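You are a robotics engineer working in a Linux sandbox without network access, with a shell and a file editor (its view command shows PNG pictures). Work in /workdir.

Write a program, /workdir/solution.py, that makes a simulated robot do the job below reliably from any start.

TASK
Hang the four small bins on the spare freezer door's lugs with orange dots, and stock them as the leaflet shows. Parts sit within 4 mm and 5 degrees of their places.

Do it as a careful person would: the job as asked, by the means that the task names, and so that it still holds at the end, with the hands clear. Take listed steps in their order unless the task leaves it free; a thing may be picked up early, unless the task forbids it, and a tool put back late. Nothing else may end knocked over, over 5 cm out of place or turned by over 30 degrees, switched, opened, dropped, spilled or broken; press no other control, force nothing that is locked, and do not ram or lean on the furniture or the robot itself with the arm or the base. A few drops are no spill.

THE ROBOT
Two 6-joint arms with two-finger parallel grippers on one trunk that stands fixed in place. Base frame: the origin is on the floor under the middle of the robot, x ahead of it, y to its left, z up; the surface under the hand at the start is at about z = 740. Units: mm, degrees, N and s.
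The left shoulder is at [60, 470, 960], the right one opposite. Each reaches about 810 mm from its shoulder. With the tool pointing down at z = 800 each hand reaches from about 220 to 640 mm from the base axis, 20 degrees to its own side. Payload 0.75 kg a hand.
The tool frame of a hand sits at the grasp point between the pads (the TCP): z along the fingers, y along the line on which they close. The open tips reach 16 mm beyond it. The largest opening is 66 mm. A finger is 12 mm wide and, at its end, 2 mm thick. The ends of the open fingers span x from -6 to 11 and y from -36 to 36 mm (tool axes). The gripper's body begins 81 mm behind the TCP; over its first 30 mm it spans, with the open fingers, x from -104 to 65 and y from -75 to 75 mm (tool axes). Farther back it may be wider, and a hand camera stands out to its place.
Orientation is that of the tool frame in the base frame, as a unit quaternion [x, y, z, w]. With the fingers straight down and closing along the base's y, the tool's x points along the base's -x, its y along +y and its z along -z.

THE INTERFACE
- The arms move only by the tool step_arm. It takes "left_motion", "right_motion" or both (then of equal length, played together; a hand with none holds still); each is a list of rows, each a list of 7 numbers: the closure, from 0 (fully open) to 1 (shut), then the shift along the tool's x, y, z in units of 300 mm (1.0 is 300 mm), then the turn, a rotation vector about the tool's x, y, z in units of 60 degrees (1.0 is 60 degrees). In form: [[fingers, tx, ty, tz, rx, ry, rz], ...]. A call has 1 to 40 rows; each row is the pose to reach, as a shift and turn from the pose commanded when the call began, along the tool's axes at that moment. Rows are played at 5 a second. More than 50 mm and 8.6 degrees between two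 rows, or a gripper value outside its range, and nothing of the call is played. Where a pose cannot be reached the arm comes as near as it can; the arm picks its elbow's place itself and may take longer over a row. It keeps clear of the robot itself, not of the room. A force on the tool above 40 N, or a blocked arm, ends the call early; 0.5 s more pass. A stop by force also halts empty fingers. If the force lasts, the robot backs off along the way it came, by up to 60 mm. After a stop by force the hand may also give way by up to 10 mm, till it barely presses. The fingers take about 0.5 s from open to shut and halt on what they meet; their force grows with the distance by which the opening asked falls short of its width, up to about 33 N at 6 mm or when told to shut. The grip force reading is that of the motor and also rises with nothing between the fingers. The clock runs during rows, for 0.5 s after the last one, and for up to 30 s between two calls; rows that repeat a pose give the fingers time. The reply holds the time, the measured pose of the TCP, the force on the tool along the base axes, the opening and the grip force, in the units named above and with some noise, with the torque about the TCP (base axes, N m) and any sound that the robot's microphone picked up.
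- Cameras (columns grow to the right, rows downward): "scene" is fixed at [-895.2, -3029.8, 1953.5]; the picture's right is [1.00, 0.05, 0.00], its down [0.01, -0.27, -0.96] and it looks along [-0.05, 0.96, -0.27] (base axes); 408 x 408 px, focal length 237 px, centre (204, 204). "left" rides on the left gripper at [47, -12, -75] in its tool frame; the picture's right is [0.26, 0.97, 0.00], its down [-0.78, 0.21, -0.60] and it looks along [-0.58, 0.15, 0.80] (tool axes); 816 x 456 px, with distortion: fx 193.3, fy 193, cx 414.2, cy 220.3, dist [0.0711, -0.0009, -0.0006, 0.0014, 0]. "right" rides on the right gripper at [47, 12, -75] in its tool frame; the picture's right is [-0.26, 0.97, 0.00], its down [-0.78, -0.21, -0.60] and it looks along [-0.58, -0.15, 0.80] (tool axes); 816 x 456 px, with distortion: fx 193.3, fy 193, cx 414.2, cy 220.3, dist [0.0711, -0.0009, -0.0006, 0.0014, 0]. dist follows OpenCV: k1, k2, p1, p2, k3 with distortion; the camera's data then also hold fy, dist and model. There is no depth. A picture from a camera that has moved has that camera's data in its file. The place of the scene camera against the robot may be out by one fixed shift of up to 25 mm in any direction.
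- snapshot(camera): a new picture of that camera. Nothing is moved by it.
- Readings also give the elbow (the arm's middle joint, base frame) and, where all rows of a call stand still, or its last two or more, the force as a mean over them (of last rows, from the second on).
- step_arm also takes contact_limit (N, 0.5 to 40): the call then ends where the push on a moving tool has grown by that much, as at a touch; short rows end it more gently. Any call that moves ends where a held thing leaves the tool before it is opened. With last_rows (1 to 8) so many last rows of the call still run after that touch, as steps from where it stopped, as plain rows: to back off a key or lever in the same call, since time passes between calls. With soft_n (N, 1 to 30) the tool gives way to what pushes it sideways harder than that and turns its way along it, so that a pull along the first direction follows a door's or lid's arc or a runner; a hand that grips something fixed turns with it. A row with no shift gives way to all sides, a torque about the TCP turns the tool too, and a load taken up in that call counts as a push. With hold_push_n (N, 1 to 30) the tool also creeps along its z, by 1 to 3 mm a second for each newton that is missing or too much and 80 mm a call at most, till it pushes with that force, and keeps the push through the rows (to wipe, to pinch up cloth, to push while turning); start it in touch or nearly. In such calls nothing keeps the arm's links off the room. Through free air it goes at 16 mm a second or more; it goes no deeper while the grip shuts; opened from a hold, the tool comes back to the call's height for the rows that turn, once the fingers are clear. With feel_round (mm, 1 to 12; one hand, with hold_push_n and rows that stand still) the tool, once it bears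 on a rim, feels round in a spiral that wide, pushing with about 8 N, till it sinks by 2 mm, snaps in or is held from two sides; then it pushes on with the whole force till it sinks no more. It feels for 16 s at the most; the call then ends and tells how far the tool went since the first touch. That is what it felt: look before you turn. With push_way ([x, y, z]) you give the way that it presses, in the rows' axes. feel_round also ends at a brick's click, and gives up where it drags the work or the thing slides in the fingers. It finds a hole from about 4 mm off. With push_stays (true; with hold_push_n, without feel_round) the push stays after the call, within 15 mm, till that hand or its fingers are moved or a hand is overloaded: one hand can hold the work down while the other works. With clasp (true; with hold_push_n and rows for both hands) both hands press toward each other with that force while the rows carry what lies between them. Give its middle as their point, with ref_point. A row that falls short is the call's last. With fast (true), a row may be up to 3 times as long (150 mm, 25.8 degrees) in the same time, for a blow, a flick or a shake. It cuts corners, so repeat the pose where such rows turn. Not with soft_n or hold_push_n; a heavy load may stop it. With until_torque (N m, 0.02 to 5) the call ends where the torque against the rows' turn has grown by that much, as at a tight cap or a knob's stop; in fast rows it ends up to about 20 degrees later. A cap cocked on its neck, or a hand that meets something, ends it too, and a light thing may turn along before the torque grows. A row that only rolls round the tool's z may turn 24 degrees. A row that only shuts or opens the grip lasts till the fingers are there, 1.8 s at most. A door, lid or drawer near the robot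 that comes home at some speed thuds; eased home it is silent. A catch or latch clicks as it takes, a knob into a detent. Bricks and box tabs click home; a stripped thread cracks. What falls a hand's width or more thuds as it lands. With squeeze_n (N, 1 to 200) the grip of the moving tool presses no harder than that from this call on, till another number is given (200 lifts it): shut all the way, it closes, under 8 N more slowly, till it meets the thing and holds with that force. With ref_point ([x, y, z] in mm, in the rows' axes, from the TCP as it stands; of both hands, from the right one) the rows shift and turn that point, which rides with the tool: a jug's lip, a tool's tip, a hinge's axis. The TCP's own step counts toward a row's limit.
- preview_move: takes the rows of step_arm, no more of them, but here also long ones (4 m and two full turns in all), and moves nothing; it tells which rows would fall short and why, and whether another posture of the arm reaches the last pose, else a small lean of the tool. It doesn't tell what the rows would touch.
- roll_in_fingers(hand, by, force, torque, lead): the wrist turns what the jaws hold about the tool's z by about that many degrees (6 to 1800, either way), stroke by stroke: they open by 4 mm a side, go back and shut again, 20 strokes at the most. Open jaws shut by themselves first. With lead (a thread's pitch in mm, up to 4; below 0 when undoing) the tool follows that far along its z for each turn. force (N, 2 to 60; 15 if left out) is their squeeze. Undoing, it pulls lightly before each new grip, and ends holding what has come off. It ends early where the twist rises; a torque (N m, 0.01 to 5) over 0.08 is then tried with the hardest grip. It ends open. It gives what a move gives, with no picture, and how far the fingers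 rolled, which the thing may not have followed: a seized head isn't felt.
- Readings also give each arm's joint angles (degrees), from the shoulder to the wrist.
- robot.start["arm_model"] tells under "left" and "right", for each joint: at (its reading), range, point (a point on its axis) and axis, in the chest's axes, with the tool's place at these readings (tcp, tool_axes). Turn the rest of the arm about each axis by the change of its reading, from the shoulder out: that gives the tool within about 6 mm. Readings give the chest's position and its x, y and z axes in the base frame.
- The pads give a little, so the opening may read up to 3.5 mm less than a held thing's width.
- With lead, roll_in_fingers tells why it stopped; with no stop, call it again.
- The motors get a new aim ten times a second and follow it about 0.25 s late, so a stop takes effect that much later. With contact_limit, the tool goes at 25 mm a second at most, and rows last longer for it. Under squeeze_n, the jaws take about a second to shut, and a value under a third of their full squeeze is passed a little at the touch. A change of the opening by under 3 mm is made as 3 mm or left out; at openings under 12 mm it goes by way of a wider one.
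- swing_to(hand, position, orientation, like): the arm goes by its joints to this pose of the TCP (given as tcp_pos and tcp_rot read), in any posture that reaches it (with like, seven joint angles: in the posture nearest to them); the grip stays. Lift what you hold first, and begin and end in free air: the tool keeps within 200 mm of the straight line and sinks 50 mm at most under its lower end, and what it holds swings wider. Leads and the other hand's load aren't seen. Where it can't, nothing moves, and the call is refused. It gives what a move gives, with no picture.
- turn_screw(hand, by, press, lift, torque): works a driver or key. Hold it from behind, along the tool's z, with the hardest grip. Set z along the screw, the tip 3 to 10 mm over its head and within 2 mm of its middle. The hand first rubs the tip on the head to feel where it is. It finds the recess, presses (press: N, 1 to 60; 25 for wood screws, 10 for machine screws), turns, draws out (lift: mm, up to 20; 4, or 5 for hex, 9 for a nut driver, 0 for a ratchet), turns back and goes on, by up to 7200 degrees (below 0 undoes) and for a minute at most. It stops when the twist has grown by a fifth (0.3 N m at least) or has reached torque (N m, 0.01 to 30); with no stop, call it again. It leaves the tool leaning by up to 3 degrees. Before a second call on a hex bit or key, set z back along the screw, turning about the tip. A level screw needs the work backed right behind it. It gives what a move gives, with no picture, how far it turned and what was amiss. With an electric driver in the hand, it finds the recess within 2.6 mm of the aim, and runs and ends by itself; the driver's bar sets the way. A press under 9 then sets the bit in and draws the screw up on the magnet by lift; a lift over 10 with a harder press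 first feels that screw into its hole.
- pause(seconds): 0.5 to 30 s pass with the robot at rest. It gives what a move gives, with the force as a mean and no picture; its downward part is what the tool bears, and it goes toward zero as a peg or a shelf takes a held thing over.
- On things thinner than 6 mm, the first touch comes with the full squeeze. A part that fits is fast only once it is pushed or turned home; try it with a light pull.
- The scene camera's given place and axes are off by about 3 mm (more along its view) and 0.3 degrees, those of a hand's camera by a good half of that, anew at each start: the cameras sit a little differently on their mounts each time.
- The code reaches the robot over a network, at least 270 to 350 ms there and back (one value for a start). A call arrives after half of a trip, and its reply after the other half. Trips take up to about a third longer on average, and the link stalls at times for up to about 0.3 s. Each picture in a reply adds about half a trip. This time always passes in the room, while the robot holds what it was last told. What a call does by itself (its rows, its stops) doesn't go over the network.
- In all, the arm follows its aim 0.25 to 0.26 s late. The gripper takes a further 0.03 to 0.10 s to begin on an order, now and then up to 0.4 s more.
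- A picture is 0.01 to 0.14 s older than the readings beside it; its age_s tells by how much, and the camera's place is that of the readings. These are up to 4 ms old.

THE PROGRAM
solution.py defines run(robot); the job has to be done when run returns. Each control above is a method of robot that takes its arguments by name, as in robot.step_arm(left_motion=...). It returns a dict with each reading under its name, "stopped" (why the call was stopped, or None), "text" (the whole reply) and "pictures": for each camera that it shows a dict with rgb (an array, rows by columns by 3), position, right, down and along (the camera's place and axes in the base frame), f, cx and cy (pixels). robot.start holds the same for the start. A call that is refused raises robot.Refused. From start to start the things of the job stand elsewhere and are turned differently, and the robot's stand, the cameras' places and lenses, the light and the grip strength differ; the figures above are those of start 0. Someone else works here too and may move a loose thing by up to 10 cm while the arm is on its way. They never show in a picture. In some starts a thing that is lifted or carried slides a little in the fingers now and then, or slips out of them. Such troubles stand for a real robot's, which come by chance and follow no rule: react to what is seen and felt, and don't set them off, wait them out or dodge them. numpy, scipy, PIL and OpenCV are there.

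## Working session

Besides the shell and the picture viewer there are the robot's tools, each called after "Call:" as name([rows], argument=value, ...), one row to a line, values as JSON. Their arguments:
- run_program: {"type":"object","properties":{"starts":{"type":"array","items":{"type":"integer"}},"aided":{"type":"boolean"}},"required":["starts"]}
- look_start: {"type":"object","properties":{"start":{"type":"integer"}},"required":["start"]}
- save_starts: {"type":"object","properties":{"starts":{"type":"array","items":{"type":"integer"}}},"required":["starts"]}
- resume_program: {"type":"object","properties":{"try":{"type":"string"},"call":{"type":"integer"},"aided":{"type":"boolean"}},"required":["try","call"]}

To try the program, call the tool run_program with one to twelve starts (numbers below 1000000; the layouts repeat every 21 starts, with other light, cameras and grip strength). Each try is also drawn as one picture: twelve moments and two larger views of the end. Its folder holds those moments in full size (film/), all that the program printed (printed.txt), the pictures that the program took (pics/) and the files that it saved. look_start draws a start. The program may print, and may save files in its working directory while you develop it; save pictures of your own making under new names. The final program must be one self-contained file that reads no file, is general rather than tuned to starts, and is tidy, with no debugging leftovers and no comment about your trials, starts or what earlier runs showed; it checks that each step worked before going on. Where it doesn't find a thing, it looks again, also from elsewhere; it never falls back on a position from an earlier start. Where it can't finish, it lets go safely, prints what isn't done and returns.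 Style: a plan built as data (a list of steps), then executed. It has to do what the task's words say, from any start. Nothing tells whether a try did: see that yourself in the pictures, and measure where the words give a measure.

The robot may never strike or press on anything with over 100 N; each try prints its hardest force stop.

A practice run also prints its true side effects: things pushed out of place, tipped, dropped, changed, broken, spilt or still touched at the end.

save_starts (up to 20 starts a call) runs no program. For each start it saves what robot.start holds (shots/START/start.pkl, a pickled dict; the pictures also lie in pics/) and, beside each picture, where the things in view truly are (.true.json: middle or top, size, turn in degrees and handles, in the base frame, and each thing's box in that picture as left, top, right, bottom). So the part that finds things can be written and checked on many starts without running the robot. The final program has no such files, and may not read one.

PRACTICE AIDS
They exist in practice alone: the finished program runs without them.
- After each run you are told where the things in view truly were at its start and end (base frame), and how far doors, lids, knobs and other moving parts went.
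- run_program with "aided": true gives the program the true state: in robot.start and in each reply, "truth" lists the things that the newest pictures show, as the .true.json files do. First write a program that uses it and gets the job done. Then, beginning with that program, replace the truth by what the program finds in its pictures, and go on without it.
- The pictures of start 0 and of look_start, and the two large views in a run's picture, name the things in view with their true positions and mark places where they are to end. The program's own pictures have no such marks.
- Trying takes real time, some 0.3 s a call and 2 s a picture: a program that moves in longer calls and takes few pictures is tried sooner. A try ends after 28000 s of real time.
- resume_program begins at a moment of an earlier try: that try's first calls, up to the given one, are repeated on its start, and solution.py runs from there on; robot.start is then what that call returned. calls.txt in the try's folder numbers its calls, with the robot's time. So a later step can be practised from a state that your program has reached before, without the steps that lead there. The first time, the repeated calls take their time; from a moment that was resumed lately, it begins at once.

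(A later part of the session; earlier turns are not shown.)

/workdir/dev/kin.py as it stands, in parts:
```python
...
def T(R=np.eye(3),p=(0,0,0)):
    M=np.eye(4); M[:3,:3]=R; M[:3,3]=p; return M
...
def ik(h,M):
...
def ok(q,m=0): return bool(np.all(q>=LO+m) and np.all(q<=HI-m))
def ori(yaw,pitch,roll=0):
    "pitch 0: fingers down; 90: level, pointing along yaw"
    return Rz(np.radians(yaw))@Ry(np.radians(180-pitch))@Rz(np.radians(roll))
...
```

Call:
run_program(starts=[1], aided=true)

```text
start 1: the program ran to its end; ended at 42 s after 30 calls; force stops 0; side effects: none; picture: runs/003_start1/film.png
truly, at the start (base frame, mm): small door bin middle [397.0, 451.0, 774.0], turned -90.0 degrees; small door bin middle [397.0, 239.0, 774.0], turned -90.0 degrees; small door bin middle [503.0, 451.0, 774.0], turned -90.0 degrees; small door bin middle [503.0, 239.0, 774.0], turned -90.0 degrees; peach nectar can middle [399.0, 35.0, 793.0], turned -110.0 degrees; peach nectar can middle [399.0, -49.0, 793.0], turned -85.0 degrees; peach nectar can middle [399.0, -133.0, 793.0], turned -60.0 degrees; lemon ice carton middle [399.0, -233.0, 790.0], turned -87.0 degrees; lemon ice carton middle [484.0, -243.0, 790.0], turned 25.0 degrees; freeze pop box middle [499.0, -35.0, 793.0], turned -88.0 degrees; blue t-shirt middle [490.0, -495.0, 779.0], its own corners (two of the hem, then the upper outer ends) [[409.0, -490.0, 746.0], [485.0, -472.0, 745.0], [506.0, -593.0, 745.0], [429.0, -422.0, 747.0]], the middle of its top edge [582.0, -548.0, 746.0], 17% lying open; white tub middle [481.0, -505.0, 777.0], turned -90.0 degrees; spare freezer door middle [685.0, 116.0, 981.0], turned -90.0 degrees
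truly, at the end (base frame, mm): small door bin middle [397.0, 451.0, 774.0], turned -90.0 degrees; small door bin middle [397.0, 239.0, 774.0], turned -90.0 degrees; small door bin middle [503.0, 451.0, 774.0], turned -90.0 degrees; small door bin middle [503.0, 239.0, 774.0], turned -90.0 degrees; peach nectar can middle [399.0, 35.0, 793.0], turned -110.0 degrees; peach nectar can middle [399.0, -49.0, 793.0], turned -85.0 degrees; peach nectar can middle [399.0, -133.0, 793.0], turned -60.0 degrees; lemon ice carton middle [399.0, -233.0, 790.0], turned -87.0 degrees; lemon ice carton middle [484.0, -243.0, 790.0], turned 25.0 degrees; freeze pop box middle [499.0, -35.0, 793.0], turned -88.0 degrees; bin tray middle [451.0, 345.0, 747.0], turned -90.0 degrees; blue t-shirt middle [490.0, -495.0, 779.0], its own corners (two of the hem, then the upper outer ends) [[409.0, -490.0, 746.0], [485.0, -472.0, 745.0], [506.0, -593.0, 745.0], [429.0, -422.0, 747.0]], the middle of its top edge [582.0, -548.0, 746.0], 17% lying open; white tub middle [481.0, -505.0, 777.0], turned -90.0 degrees; red tub middle [476.0, 758.0, 777.0], turned -90.0 degrees; green shorts middle [477.0, 767.0, 777.0], its own corners (two of the hem, then the upper outer ends) [[425.0, 776.0, 745.0], [430.0, 659.0, 745.0], [538.0, 644.0, 747.0], [565.0, 794.0, 747.0]], the middle of its top edge [493.0, 689.0, 745.0], 18% lying open; spare freezer door middle [685.0, 116.0, 981.0], turned -90.0 degrees
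.7, -0.2, 96.9, 0.2]
right_elbow: [106.9, -470.1, 1262.2]
chest position: [-0.1, -0.1, 960.0]
chest axes: [[1.0, 0.0, 0.0], [0.0, 1.0, 0.0], [0.0, 0.0, 1.0]]
bins2 [array([  3.,   9., 117.,  -0.,  54.,   3.])]
t: 35.3
left_tcp_pos: [408.7, 449.7, 868.7]
left_tcp_rot: [-0.002, 1.0, 0.0, -0.003]
left_wrist_force: [1.7, -1.3, 2.9]
left_moment: [-0.02, 0.04, 0.12]
left_grip_width: 66.1
left_gripper_force: 0.1
left_joint angles: [3.3, 9.6, 0.0, 116.6, 0.0, 54.2, 3.5]
left_elbow: [169.1, 464.1, 1246.0]
right_tcp_pos: [401.1, -469.4, 1092.3]
right_tcp_rot: [0.0, 1.0, -0.002, -0.01]
right_wrist_force: [3.9, 0.1, 0.2]
right_moment: [0.0, -0.05, -0.07]
right_grip_width: 66.1
right_gripper_force: 0.1
right_joint angles: [0.3, -2.4, 0.0, 86.7, -0.2, 96.9, 0.1]
right_elbow: [106.9, -470.1, 1262.2]
chest position: [-0.1, -0.1, 960.0]
chest axes: [[1.0, 0.0, 0.0], [0.0, 1.0, 0.0], [0.0, 0.0, 1.0]]
bins3 [array([  5.,  -5., 149., -21.,   7.,  26.]), array([   5.,   -5.,  149.,  159.,   -7., -154.])]
t: 37.9
left_tcp_pos: [367.8, 453.4, 844.6]
left_tcp_rot: [-0.001, 0.969, 0.001, 0.246]
left_wrist_force: [6.3, 1.7, -3.2]
left_moment: [0.03, 0.12, -0.03]
left_grip_width: 66.1
left_gripper_force: 0.1
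left_joint angles: [4.6, -4.1, 0.0, 148.4, -18.0, 7.7, 22.0]
left_elbow: [98.0, 466.9, 1264.0]
right_tcp_pos: [400.9, -469.5, 1092.4]
right_tcp_rot: [0.0, 1.0, -0.002, -0.01]
right_wrist_force: [3.9, 0.3, 0.0]
right_moment: [-0.01, -0.02, -0.04]
right_grip_width: 66.1
right_gripper_force: 0.0
right_joint angles: [0.3, -2.5, 0.0, 86.8, -0.2, 96.9, 0.1]
right_elbow: [106.9, -470.1, 1262.2]
chest position: [-0.1, -0.1, 960.0]
chest axes: [[1.0, 0.0, 0.0], [0.0, 1.0, 0.0], [0.0, 0.0, 1.0]]
bins4 [array([  -8.,   11.,  132.,   66.,   41., -121.]), array([  -8.,   11.,  132., -114.,  -41.,   59.])]
t: 41.4
left_tcp_pos: [415.0, 398.2, 845.4]
left_tcp_rot: [0.473, 0.814, -0.172, 0.291]
left_wrist_force: [-5.6, -1.7, 1.4]
left_moment: [0.04, -0.05, 0.02]
left_grip_width: 66.1
left_gripper_force: 0.1
left_joint angles: [-7.6, 11.6, 0.0, 132.2, -114.4, -40.4, 58.3]
left_elbow: [178.2, 486.0, 1242.0]
right_tcp_pos: [400.8, -469.2, 1092.5]
right_tcp_rot: [0.0, 1.0, -0.002, -0.01]
right_wrist_force: [3.1, 0.4, 0.7]
right_moment: [-0.01, -0.02, -0.03]
right_grip_width: 66.1
right_gripper_force: 0.1
right_joint angles: [0.2, -2.5, 0.0, 86.8, -0.2, 96.9, 0.1]
right_elbow: [106.2, -470.0, 1261.9]
chest position: [-0.1, -0.1, 960.0]
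chest axes: [[1.0, 0.0, 0.0], [0.0, 1.0, 0.0], [0.0, 0.0, 1.0]]
```

```bash
cd /workdir; ls runs/003_start1 runs/003_start1/pics; cat runs/003_start1/calls.txt | head -8; grep -E "^(leaf|door|bins|tray|back|refused)" runs/003_start1/printed.txt; ls
```

```text
runs/003_start1:
calls.txt
film
film.png
log.pkl
pics
printed.txt
solution.py

runs/003_start1/pics:
000_left.json
000_left.png
000_right.json
000_right.png
000_scene.json
000_scene.png
002_right.json
002_right.png
004_right.json
004_right.png
007_right.json
007_right.png
009_right.json
009_right.png
012_right.json
012_right.png
014_right.json
014_right.png
016_right.json
016_right.png
019_left.json
019_left.png
022_left.json
022_left.png
024_left.json
024_left.png
027_left.json
027_left.png
029_left.json
029_left.png
032_left.json
032_left.png
034_left.json
034_left.png
037_left.json
037_left.png
1 2.1 s swing_to
2 2.5 s snapshot
3 4.1 s swing_to
4 4.5 s snapshot
5 6.5 s swing_to
6 6.8 s snapshot
7 9.2 s swing_to
8 9.6 s snapshot
leaf1 [array([ -6., -13., 105.,   5.,  48.,  -8.]), array([  -6.,  -13.,  105., -175.,  -48.,  172.])]
leaf2 [array([-4., 11., 88.,  4., 41., -6.])]
leaf3 [array([-4., 29., 50.,  2., 71., -4.])]
leaf4 [array([ -5.,   9., 108.,   7.,  24., -10.]), array([  -5.,    9.,  108., -173.,  -24.,  170.])]
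back [array([ 0., -3., 86.,  0., 97.,  0.])]
tray [array([42., 18., 69., -0., 84.,  2.])]
back [array([ 0., -3., 86.,  0., 97.,  0.])]
door1 [array([ 47.,  -9., 122., -67.,  25.,  80.]), array([  47.,   -9.,  122.,  113.,  -25., -100.])]
door2 [array([  60.,   18.,  125., -118.,   59.,  148.]), array([ 60.,  18., 125.,  62., -59., -32.])]
door3 [array([  35.,   21.,  121., -158.,   43.,  166.]), array([ 35.,  21., 121.,  22., -43., -14.])]
door4 [array([  14.,   25.,  117.,  138.,   38., -154.]), array([ 14.,  25., 117., -42., -38.,  26.])]
bins1 [array([19.,  7., 93., -0., 80., 19.])]
bins2 [array([  3.,   9., 117.,  -0.,  54.,   3.])]
bins3 [array([  5.,  -5., 149., -21.,   7.,  26.]), array([   5.,   -5.,  149.,  159.,   -7., -154.])]
bins4 [array([  -8.,   11.,  132.,   66.,   41., -121.]), array([  -8.,   11.,  132., -114.,  -41.,   59.])]
dev
pics
runs
shots
solution.py
start0
```

View /workdir/runs/003_start1/film.png

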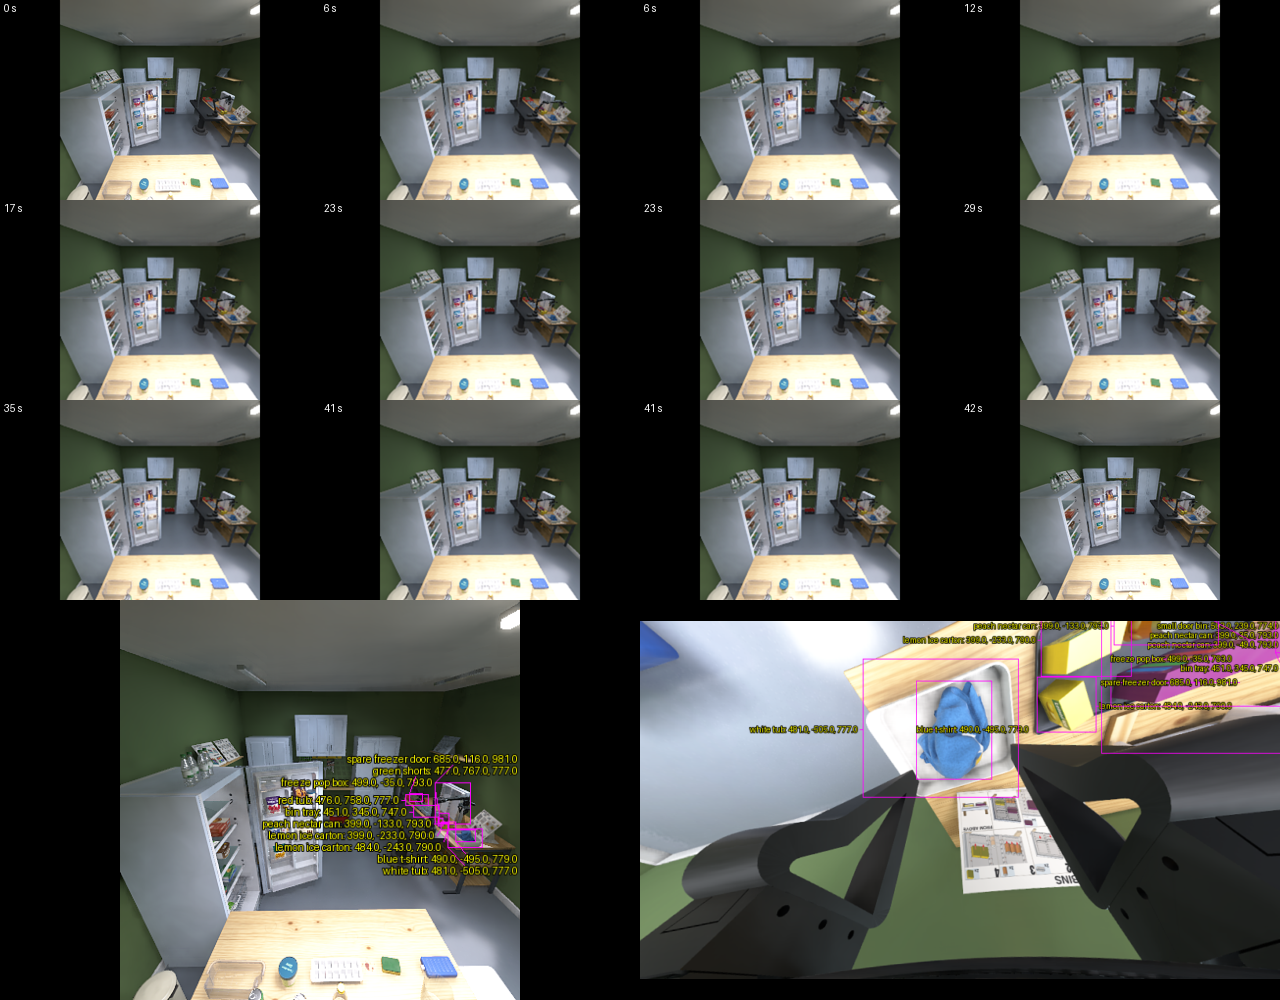

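```bash
cd /workdir; cat > dev/mont.py <<'EOF'
import cv2,sys,numpy as np
# mont.py out cols scale rot180 files...
out,cols,sc,rot=sys.argv[1],int(sys.argv[2]),float(sys.argv[3]),int(sys.argv[4])
ims=[]
for f in sys.argv[5:]:
    im=cv2.imread(f)
    if rot: im=im[::-1,::-1]
    im=cv2.resize(im,None,fx=sc,fy=sc,interpolation=cv2.INTER_CUBIC if sc>1 else cv2.INTER_AREA)
    cv2.putText(im,f.split('/')[-1][:-4],(4,16),0,0.5,(0,255,255),1)
    ims.append(im)
while len(ims)%cols: ims.append(ims[0]*0)
cv2.imwrite(out,np.vstack([np.hstack(ims[i:i+cols]) for i in range(0,len(ims),cols)]))
EOF
P=runs/003_start1/pics; python3 dev/mont.py pics/m.png 2 1 1 $P/002_right.png $P/004_right.png $P/007_right.png $P/009_right.png; python3 dev/mont.py pics/m2.png 2 1 1 $P/019_left.png $P/022_left.png $P/024_left.png $P/027_left.png;  python3 dev/mont.py pics/m3.png 2 1 1 $P/029_left.png $P/032_left.png $P/034_left.png $P/037_left.png
```

```text
(no output)
```

View /workdir/pics/m.png

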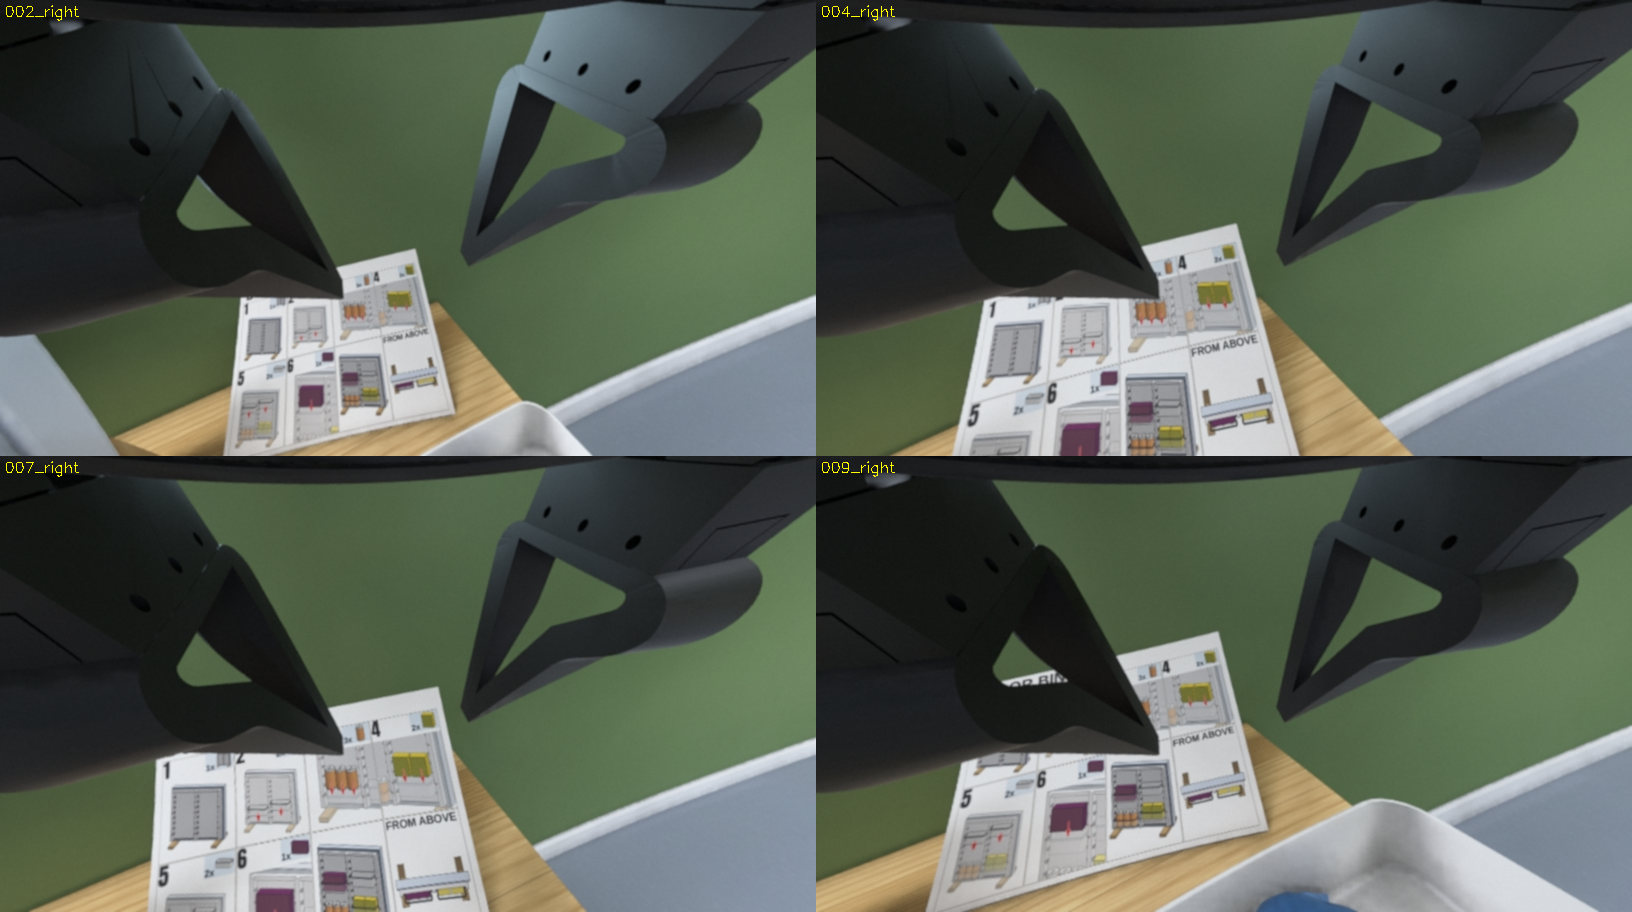

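View /workdir/pics/m2.png

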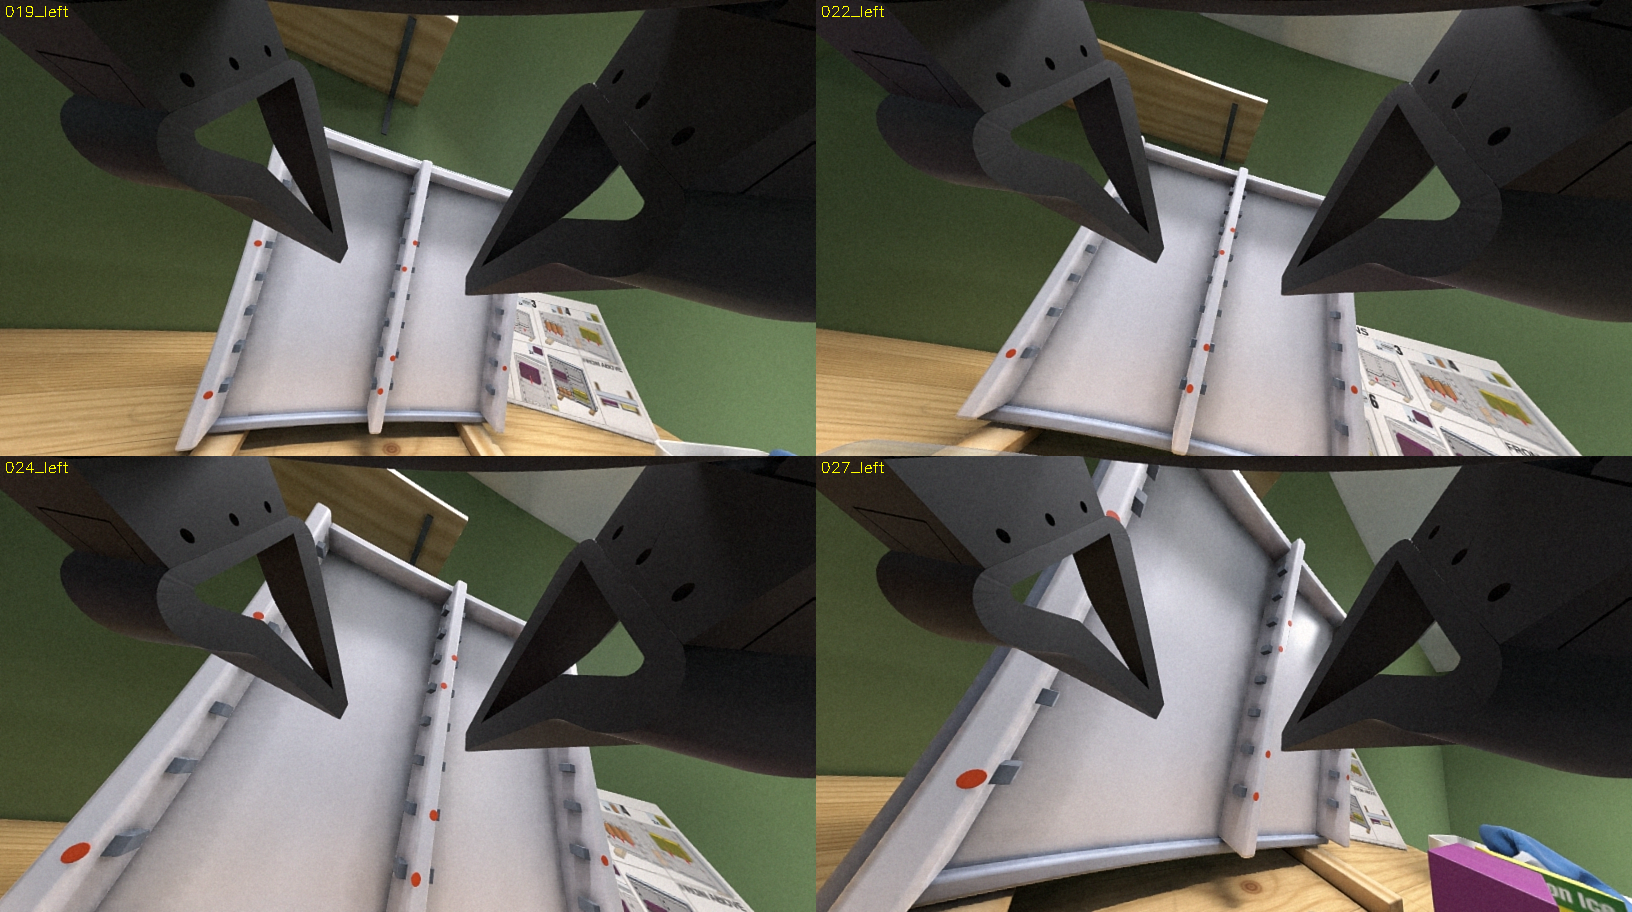

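View /workdir/pics/m3.png

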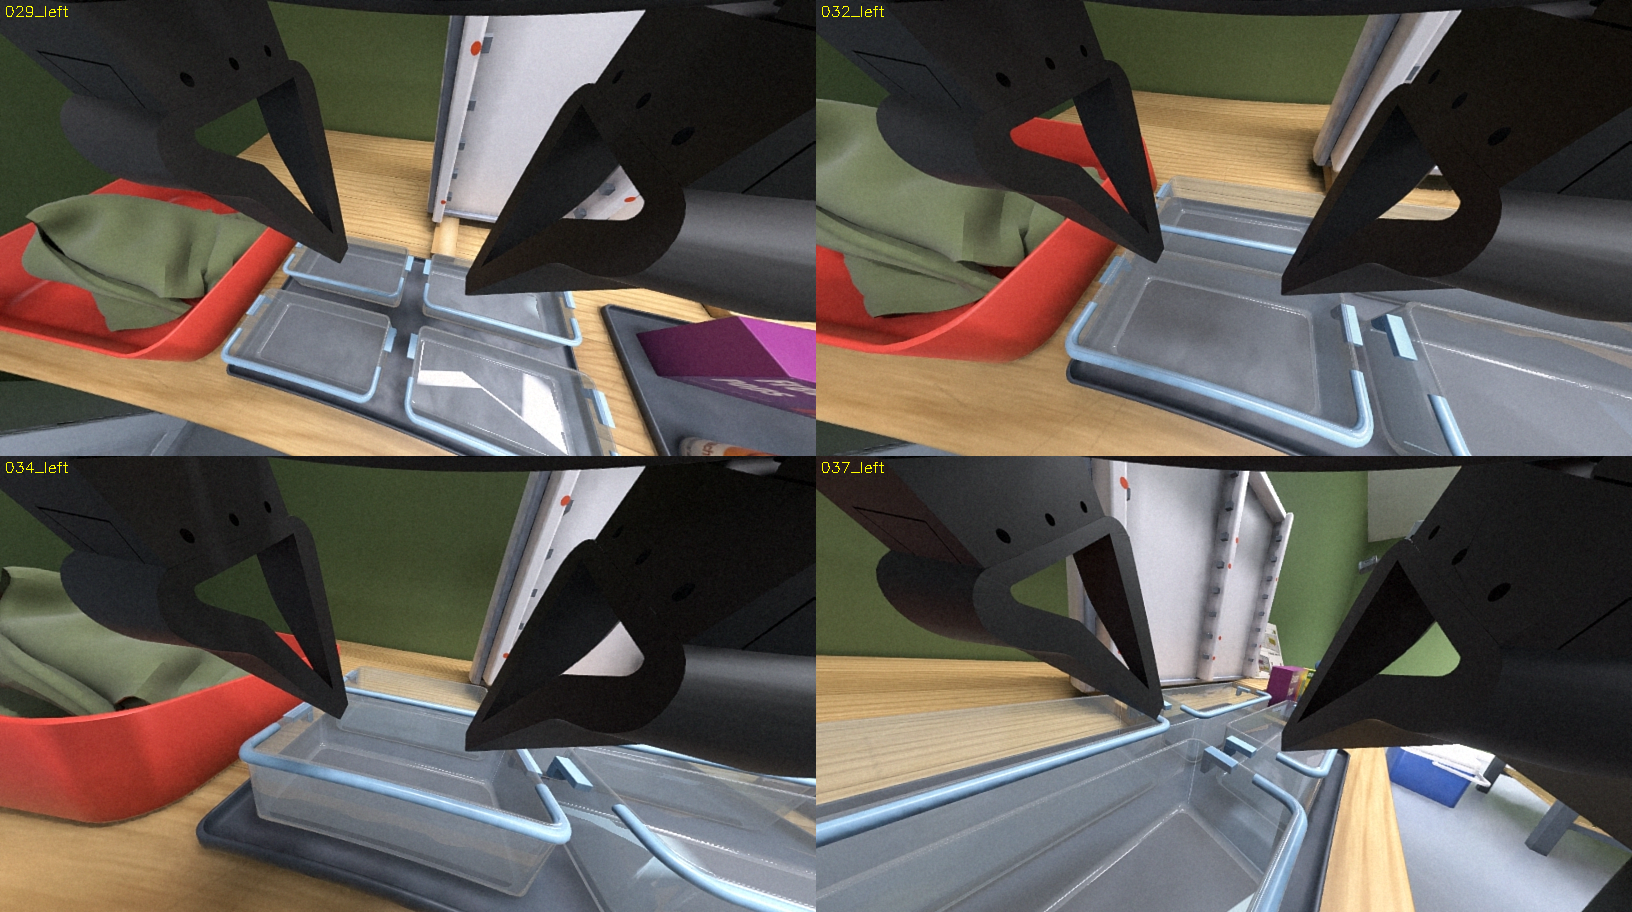

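```bash
cd /workdir; cat > dev/cam.py <<'EOF'
import numpy as np,cv2,json
from kin import *
def load(f):
    d=json.load(open(f[:-4]+'.json')); d['rgb']=cv2.imread(f)[...,::-1].copy(); return d
def K(p): return np.array([[p['f'],0,p['cx']],[0,p['fy'],p['cy']],[0,0,1.]])
def pose(p):
    R=np.c_[p['right'],p['down'],p['along']]; u,_,v=np.linalg.svd(R); return T(u@v,p['position'])
def rays(p,uv,C=None):
    C=pose(p) if C is None else C
    n=cv2.undistortPointsIter(np.array(uv,float).reshape(-1,1,2),K(p),np.array(p['dist'],float),None,None,(3,50,1e-9)).reshape(-1,2)
    d=np.c_[n,np.ones(len(n))]@C[:3,:3].T
    return d/np.linalg.norm(d,axis=1)[:,None]
def proj(p,X,C=None):
    C=pose(p) if C is None else C
    c=(np.asarray(X,float)-C[:3,3])@C[:3,:3]
    z=np.maximum(c[...,2],1e-3); x=c[...,0]/z; y=c[...,1]/z; k1,k2,p1,p2,k3=p['dist']; r=x*x+y*y
    g=1+k1*r+k2*r*r+k3*r**3
    u=p['f']*(x*g+2*p1*x*y+p2*(r+2*x*x))+p['cx']; v=p['fy']*(y*g+p1*(r+2*y*y)+2*p2*x*y)+p['cy']
    bad=(c[...,2]<1)|(r>9)
    return np.stack([np.where(bad,-1e4,u),np.where(bad,-1e4,v)],-1)
def tri(obs):
    A=np.zeros((3,3)); b=np.zeros(3)
    for o,d in obs: P=np.eye(3)-np.outer(d,d); A+=P; b+=P@o
    return np.linalg.solve(A,b)
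def warp(p,X,C=None):
    uv=proj(p,X,C).astype(np.float32); return cv2.remap(p['rgb'],uv[...,0],uv[...,1],cv2.INTER_CUBIC)
EOF
cd dev; python3 -c "
from cam import *
P='../runs/003_start1/pics/'
ps=[load(P+n+'_right.png') for n in ['002','004','007','009']]
def un(u,v): return (815-u,455-v)
def t(l): return tri([(pose(p)[:3,3],rays(p,[un(*x)])[0]) for p,x in zip(ps,l) if x])
print('TR',t([(415,249),(1237-816,224),(438,687-456),(1218-816,632-456)]))
print('BR',t([(455,414),None,None,(1268-816,831-456)]))
print('5',t([(241,380),(973-816,415),(163,876-456),(966-816,801-456)]))
print('4',t([(376,278),(1182-816,262),(376,729-456),(1166-816,667-456)]))
"
```

```text
TR [ 808.37618598 -572.8587042   980.47654627]
BR [ 617.9625126  -546.11803081  773.43251934]
5 [ 795.35566601 -173.11047417  798.38764282]
4 [ 806.93810947 -474.4021163   935.74753364]
```

```bash
cd /workdir; cat > dev/ex1.py <<'EOF'
import pickle
def run(robot):
    log=[]
    def swing(h,p,R,name,snap=True):
        M=T(R,p); qs=[q for q in ik(h,M) if ok(q)]
        print(name,[q.round() for q in qs])
        try:
            r=robot.swing_to(hand=h,position=list(map(float,p)),orientation=Rot.from_matrix(R).as_quat().tolist(),like=np.insert(qs[0],2,0).tolist())
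        except robot.Refused as e:
            print('refused',e); return
        if r['stopped']: print(r['stopped'])
        if snap:
            r=robot.snapshot(camera=h); log.append((name,r))
    swing('right',(600,-450,1040),ori(0,40),'leaf2')
    for y in (-500,-420,-330,-260):
        swing('right',(700,y,985),ori(0,35),'leafU')
    for y in (-260,-330,-420,-500):
        swing('right',(640,y,900),ori(0,25),'leafL')
    print([ (t['name'],t.get('centre')) for t in log[-3][1]['truth']] if isinstance(log[-3][1]['truth'],list) else log[-3][1]['truth'])
    pickle.dump(log,open('log.pkl','wb'))
EOF
(sed '/^if __name__/,$d' dev/kin.py; cat dev/ex1.py) > solution.py
```

```text
(no output)
```

Call:
run_program(starts=[1], aided=true)

```text
start 1: the program ran to its end; ended at 18 s after 18 calls; force stops 0; side effects: none; picture: runs/004_start1/film.png
truly, at the start (base frame, mm): small door bin middle [397.0, 451.0, 774.0], turned -90.0 degrees; small door bin middle [397.0, 239.0, 774.0], turned -90.0 degrees; small door bin middle [503.0, 451.0, 774.0], turned -90.0 degrees; small door bin middle [503.0, 239.0, 774.0], turned -90.0 degrees; peach nectar can middle [399.0, 35.0, 793.0], turned -110.0 degrees; peach nectar can middle [399.0, -49.0, 793.0], turned -85.0 degrees; peach nectar can middle [399.0, -133.0, 793.0], turned -60.0 degrees; lemon ice carton middle [399.0, -233.0, 790.0], turned -87.0 degrees; lemon ice carton middle [484.0, -243.0, 790.0], turned 25.0 degrees; freeze pop box middle [499.0, -35.0, 793.0], turned -88.0 degrees; blue t-shirt middle [490.0, -495.0, 779.0], its own corners (two of the hem, then the upper outer ends) [[409.0, -490.0, 746.0], [485.0, -472.0, 745.0], [506.0, -593.0, 745.0], [429.0, -422.0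, 747.0]], the middle of its top edge [582.0, -548.0, 746.0], 17% lying open; white tub middle [481.0, -505.0, 777.0], turned -90.0 degrees; spare freezer door middle [685.0, 116.0, 981.0], turned -90.0 degrees
truly, at the end (base frame, mm): small door bin middle [397.0, 451.0, 774.0], turned -90.0 degrees; small door bin middle [397.0, 239.0, 774.0], turned -90.0 degrees; small door bin middle [503.0, 451.0, 774.0], turned -90.0 degrees; small door bin middle [503.0, 239.0, 774.0], turned -90.0 degrees; peach nectar can middle [399.0, 35.0, 793.0], turned -110.0 degrees; peach nectar can middle [399.0, -49.0, 793.0], turned -85.0 degrees; peach nectar can middle [399.0, -133.0, 793.0], turned -60.0 degrees; lemon ice carton middle [399.0, -233.0, 790.0], turned -87.0 degrees; lemon ice carton middle [484.0, -243.0, 790.0], turned 25.0 degrees; freeze pop box middle [499.0, -35.0, 793.0], turned -88.0 degrees; blue t-shirt middle [490.0, -495.0, 779.0], its own corners (two of the hem, then the upper outer ends) [[409.0, -490.0, 746.0], [485.0, -472.0, 745.0], [506.0, -593.0, 745.0], [429.0, -422.0, 747.0]], the middle of its top edge [582.0, -548.0, 746.0], 17% lying open; white tub middle [481.0, -505.0, 777.0], turned -90.0 degrees; door leaflet middle [812.0, -375.0, 873.0], turned -105.0 degrees; spare freezer door middle [685.0, 116.0, 981.0], turned -90.0 degrees
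leaf2 [array([ 3., 11., 89., -3., 40.,  4.])]
leafU [array([-3., 37., 57.,  2., 52., -4.])]
leafU [array([ 5., 37., 56., -4., 52.,  7.])]
leafU [array([ 15.,  42.,  48., -10.,  57.,  18.]), array([  15.,   42.,   48.,  170.,  -57., -162.])]
leafU [array([ 22.,  50.,  32., -14.,  66.,  24.]), array([  22.,   50.,   32.,  166.,  -66., -156.])]
leafL [array([ 23.,  42.,  60., -12.,  55.,  28.]), array([  23.,   42.,   60.,  168.,  -55., -152.])]
leafL [array([16., 37., 70., -9., 50., 20.]), array([  16.,   37.,   70.,  171.,  -50., -160.])]
leafL [array([ 6., 33., 76., -3., 46.,  8.])]
leafL [array([-3., 33., 76.,  2., 46., -5.])]
[('small door bin', [397.0, 451.0, 774.0]), ('small door bin', [397.0, 239.0, 774.0]), ('small door bin', [503.0, 451.0, 774.0]), ('small door bin', [503.0, 239.0, 774.0]), ('peach nectar can', [399.0, 35.0, 793.0]), ('peach nectar can', [399.0, -49.0, 793.0]), ('peach nectar can', [399.0, -133.0, 793.0]), ('lemon ice carton', [399.0, -233.0, 790.0]), ('lemon ice carton', [484.0, -243.0, 790.0]), ('freeze pop box', [499.0, -35.0, 793.0]), ('door leaflet', [812.0, -375.0, 873.0]), ('blue t-shirt', [490.0, -495.0, 779.0]), ('white tub', [481.0, -505.0, 777.0]), ('stock tray', [451.0, -105.0, 747.0]), ('spare freezer door', [685.0, 116.0, 981.0])]
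```

```bash
cd /workdir; P=runs/004_start1/pics; ls $P | grep png | tr '\n' ' '; python3 dev/mont.py pics/m.png 2 1 1 $(ls $P/*_right.png | tail -8); python3 -c "
import pickle
l=pickle.load(open('runs/004_start1/log.pkl','rb'))
for t in l[-3][1]['truth']:
    if t['name'] in ('door leaflet','stock tray','spare freezer door'): print(t)
print(l[-3][1].keys())
"
```

```text
000_left.png 000_right.png 000_scene.png 002_right.png 004_right.png 007_right.png 009_right.png 011_right.png 014_right.png 016_right.png 018_right.png 021_right.png {'name': 'door leaflet', 'centre': [812.0, -375.0, 873.0], 'size': [420.0, 193.0, 265.0], 'yaw': -105.0, 'tilt': 0, 'foot_top_z': [740.0, 1005.0]}
{'name': 'stock tray', 'centre': [451.0, -105.0, 747.0], 'size': [360.0, 200.0, 14.0], 'yaw': -90.0, 'tilt': 0, 'foot_top_z': [740.0, 754.0]}
{'name': 'spare freezer door', 'centre': [685.0, 116.0, 981.0], 'size': [480.0, 230.0, 482.0], 'yaw': -90.0, 'tilt': 0, 'foot_top_z': [740.0, 1222.0]}
dict_keys(['stopped', 'text', 'taken', 'truth', 'pictures'])
```

View /workdir/pics/m.png

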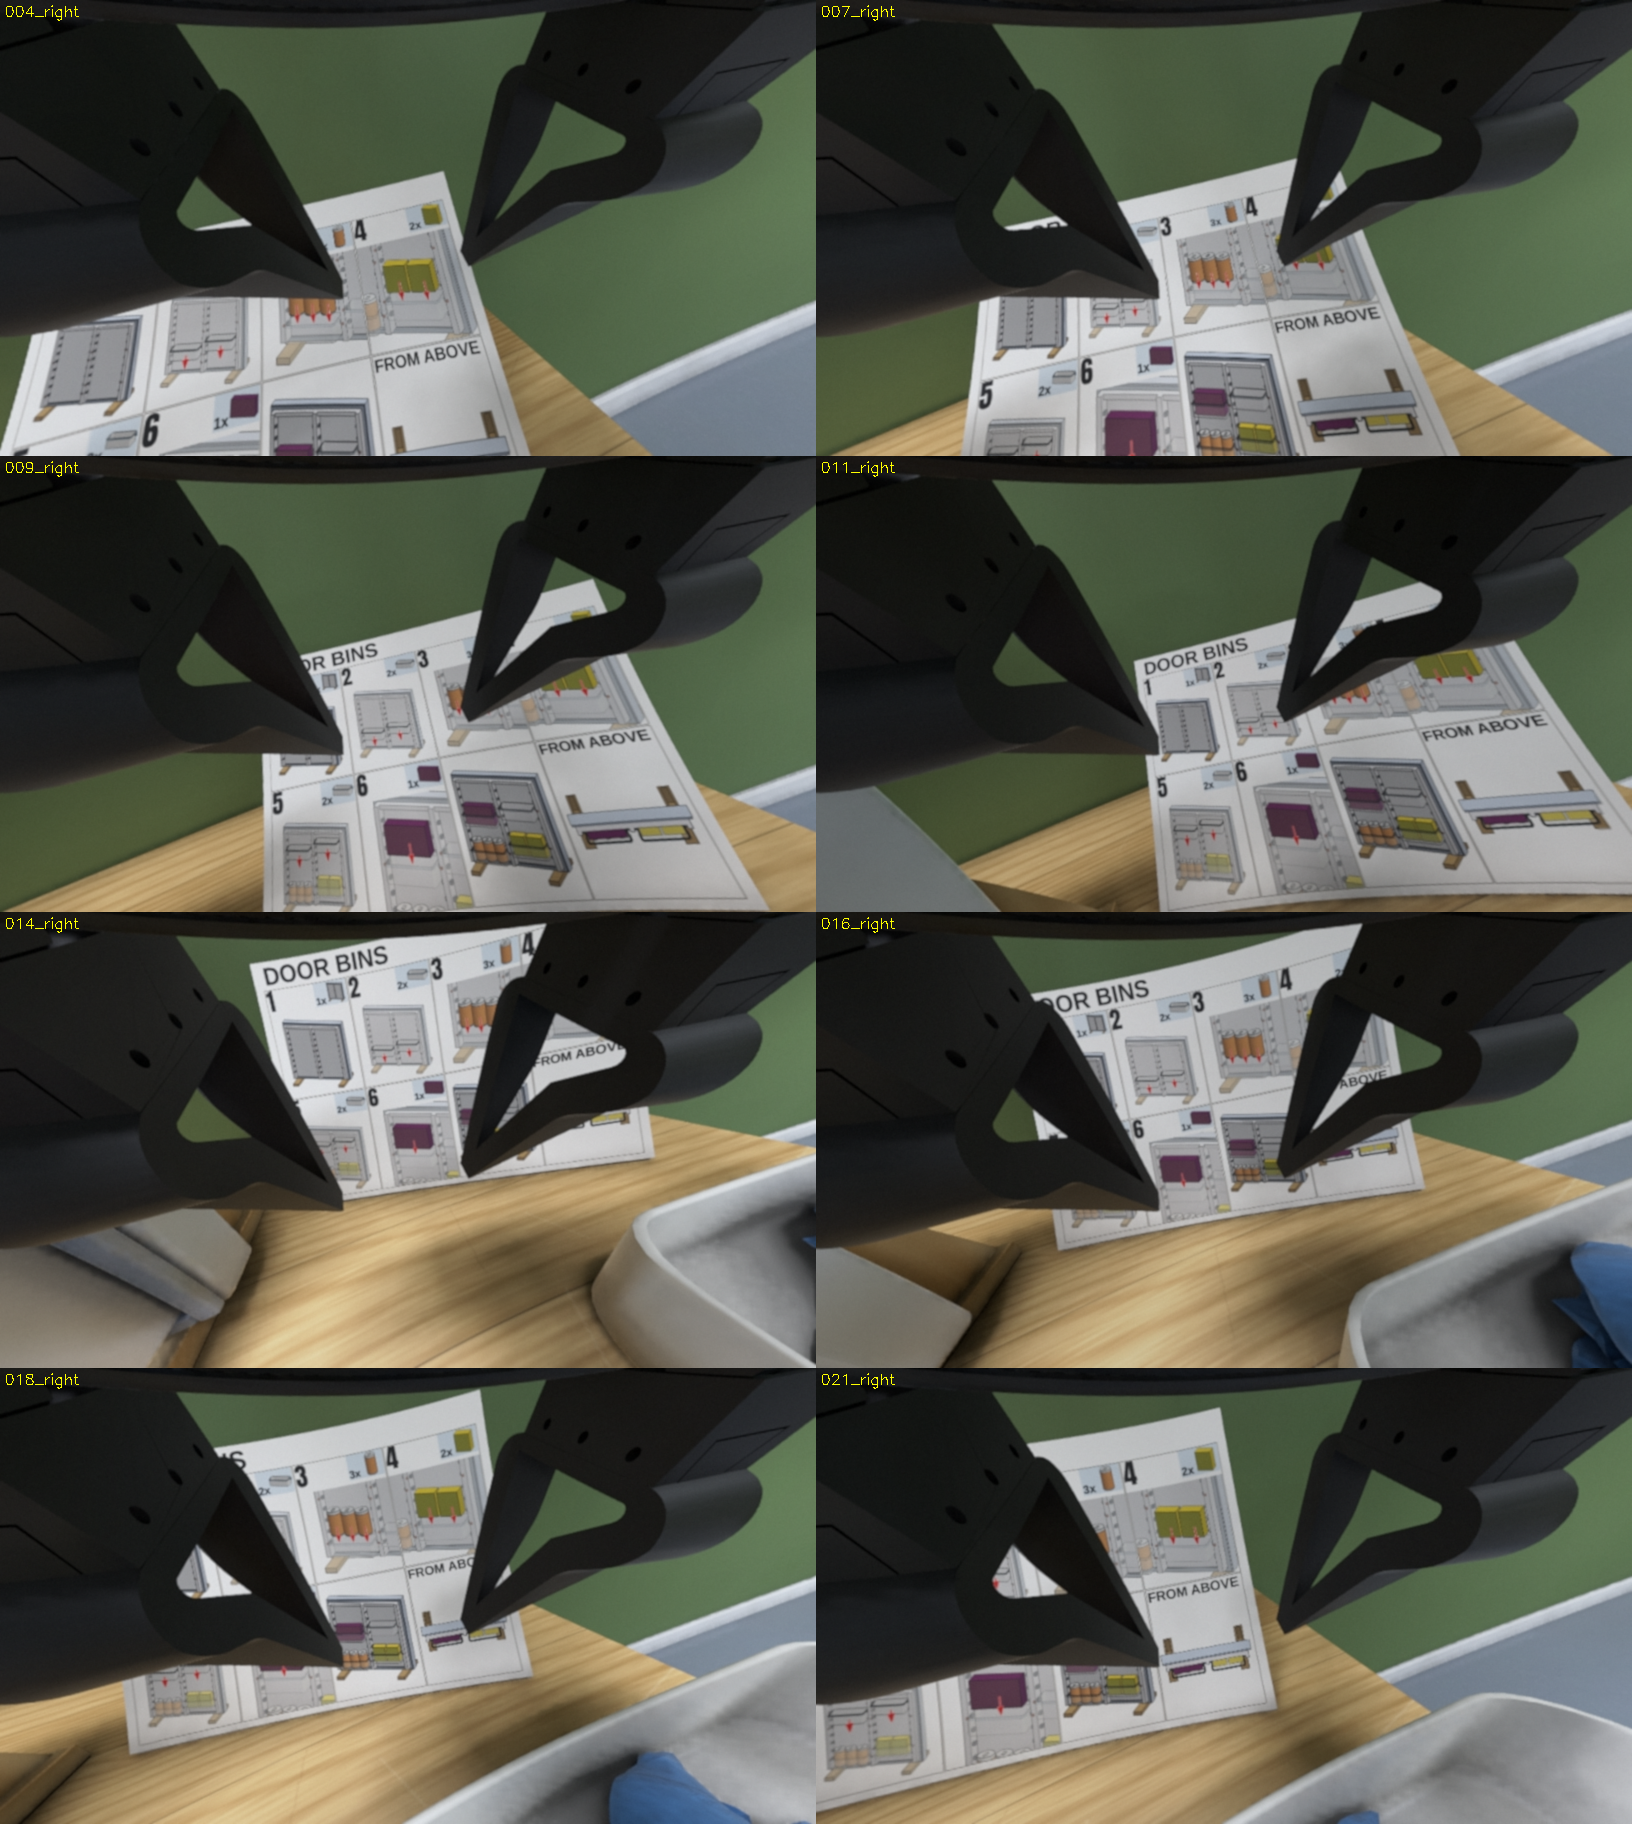

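```bash
cd /workdir/dev; python3 -c "
from cam import *
P='../runs/004_start1/pics/'
outs=[]
for n in ['009','004','018']:
    p=load(P+n+'_right.png')
    c=np.array([795,-370,873.]); a=np.radians(-15); r=np.array([np.sin(a),-np.cos(a),0]); t=np.radians(27); f=np.array([np.cos(a),np.sin(a),0]); up=f*np.sin(t)+np.array([0,0,np.cos(t)])
    u,v=np.meshgrid(np.arange(-120,260,0.3),np.arange(170,-170,-0.3))
    outs.append(warp(p,c+u[...,None]*r+v[...,None]*up))
cv2.imwrite('../pics/m.png',np.vstack([outs[1][:600],outs[0][500:]])[...,::-1])
"
```

```text
(no output)
```

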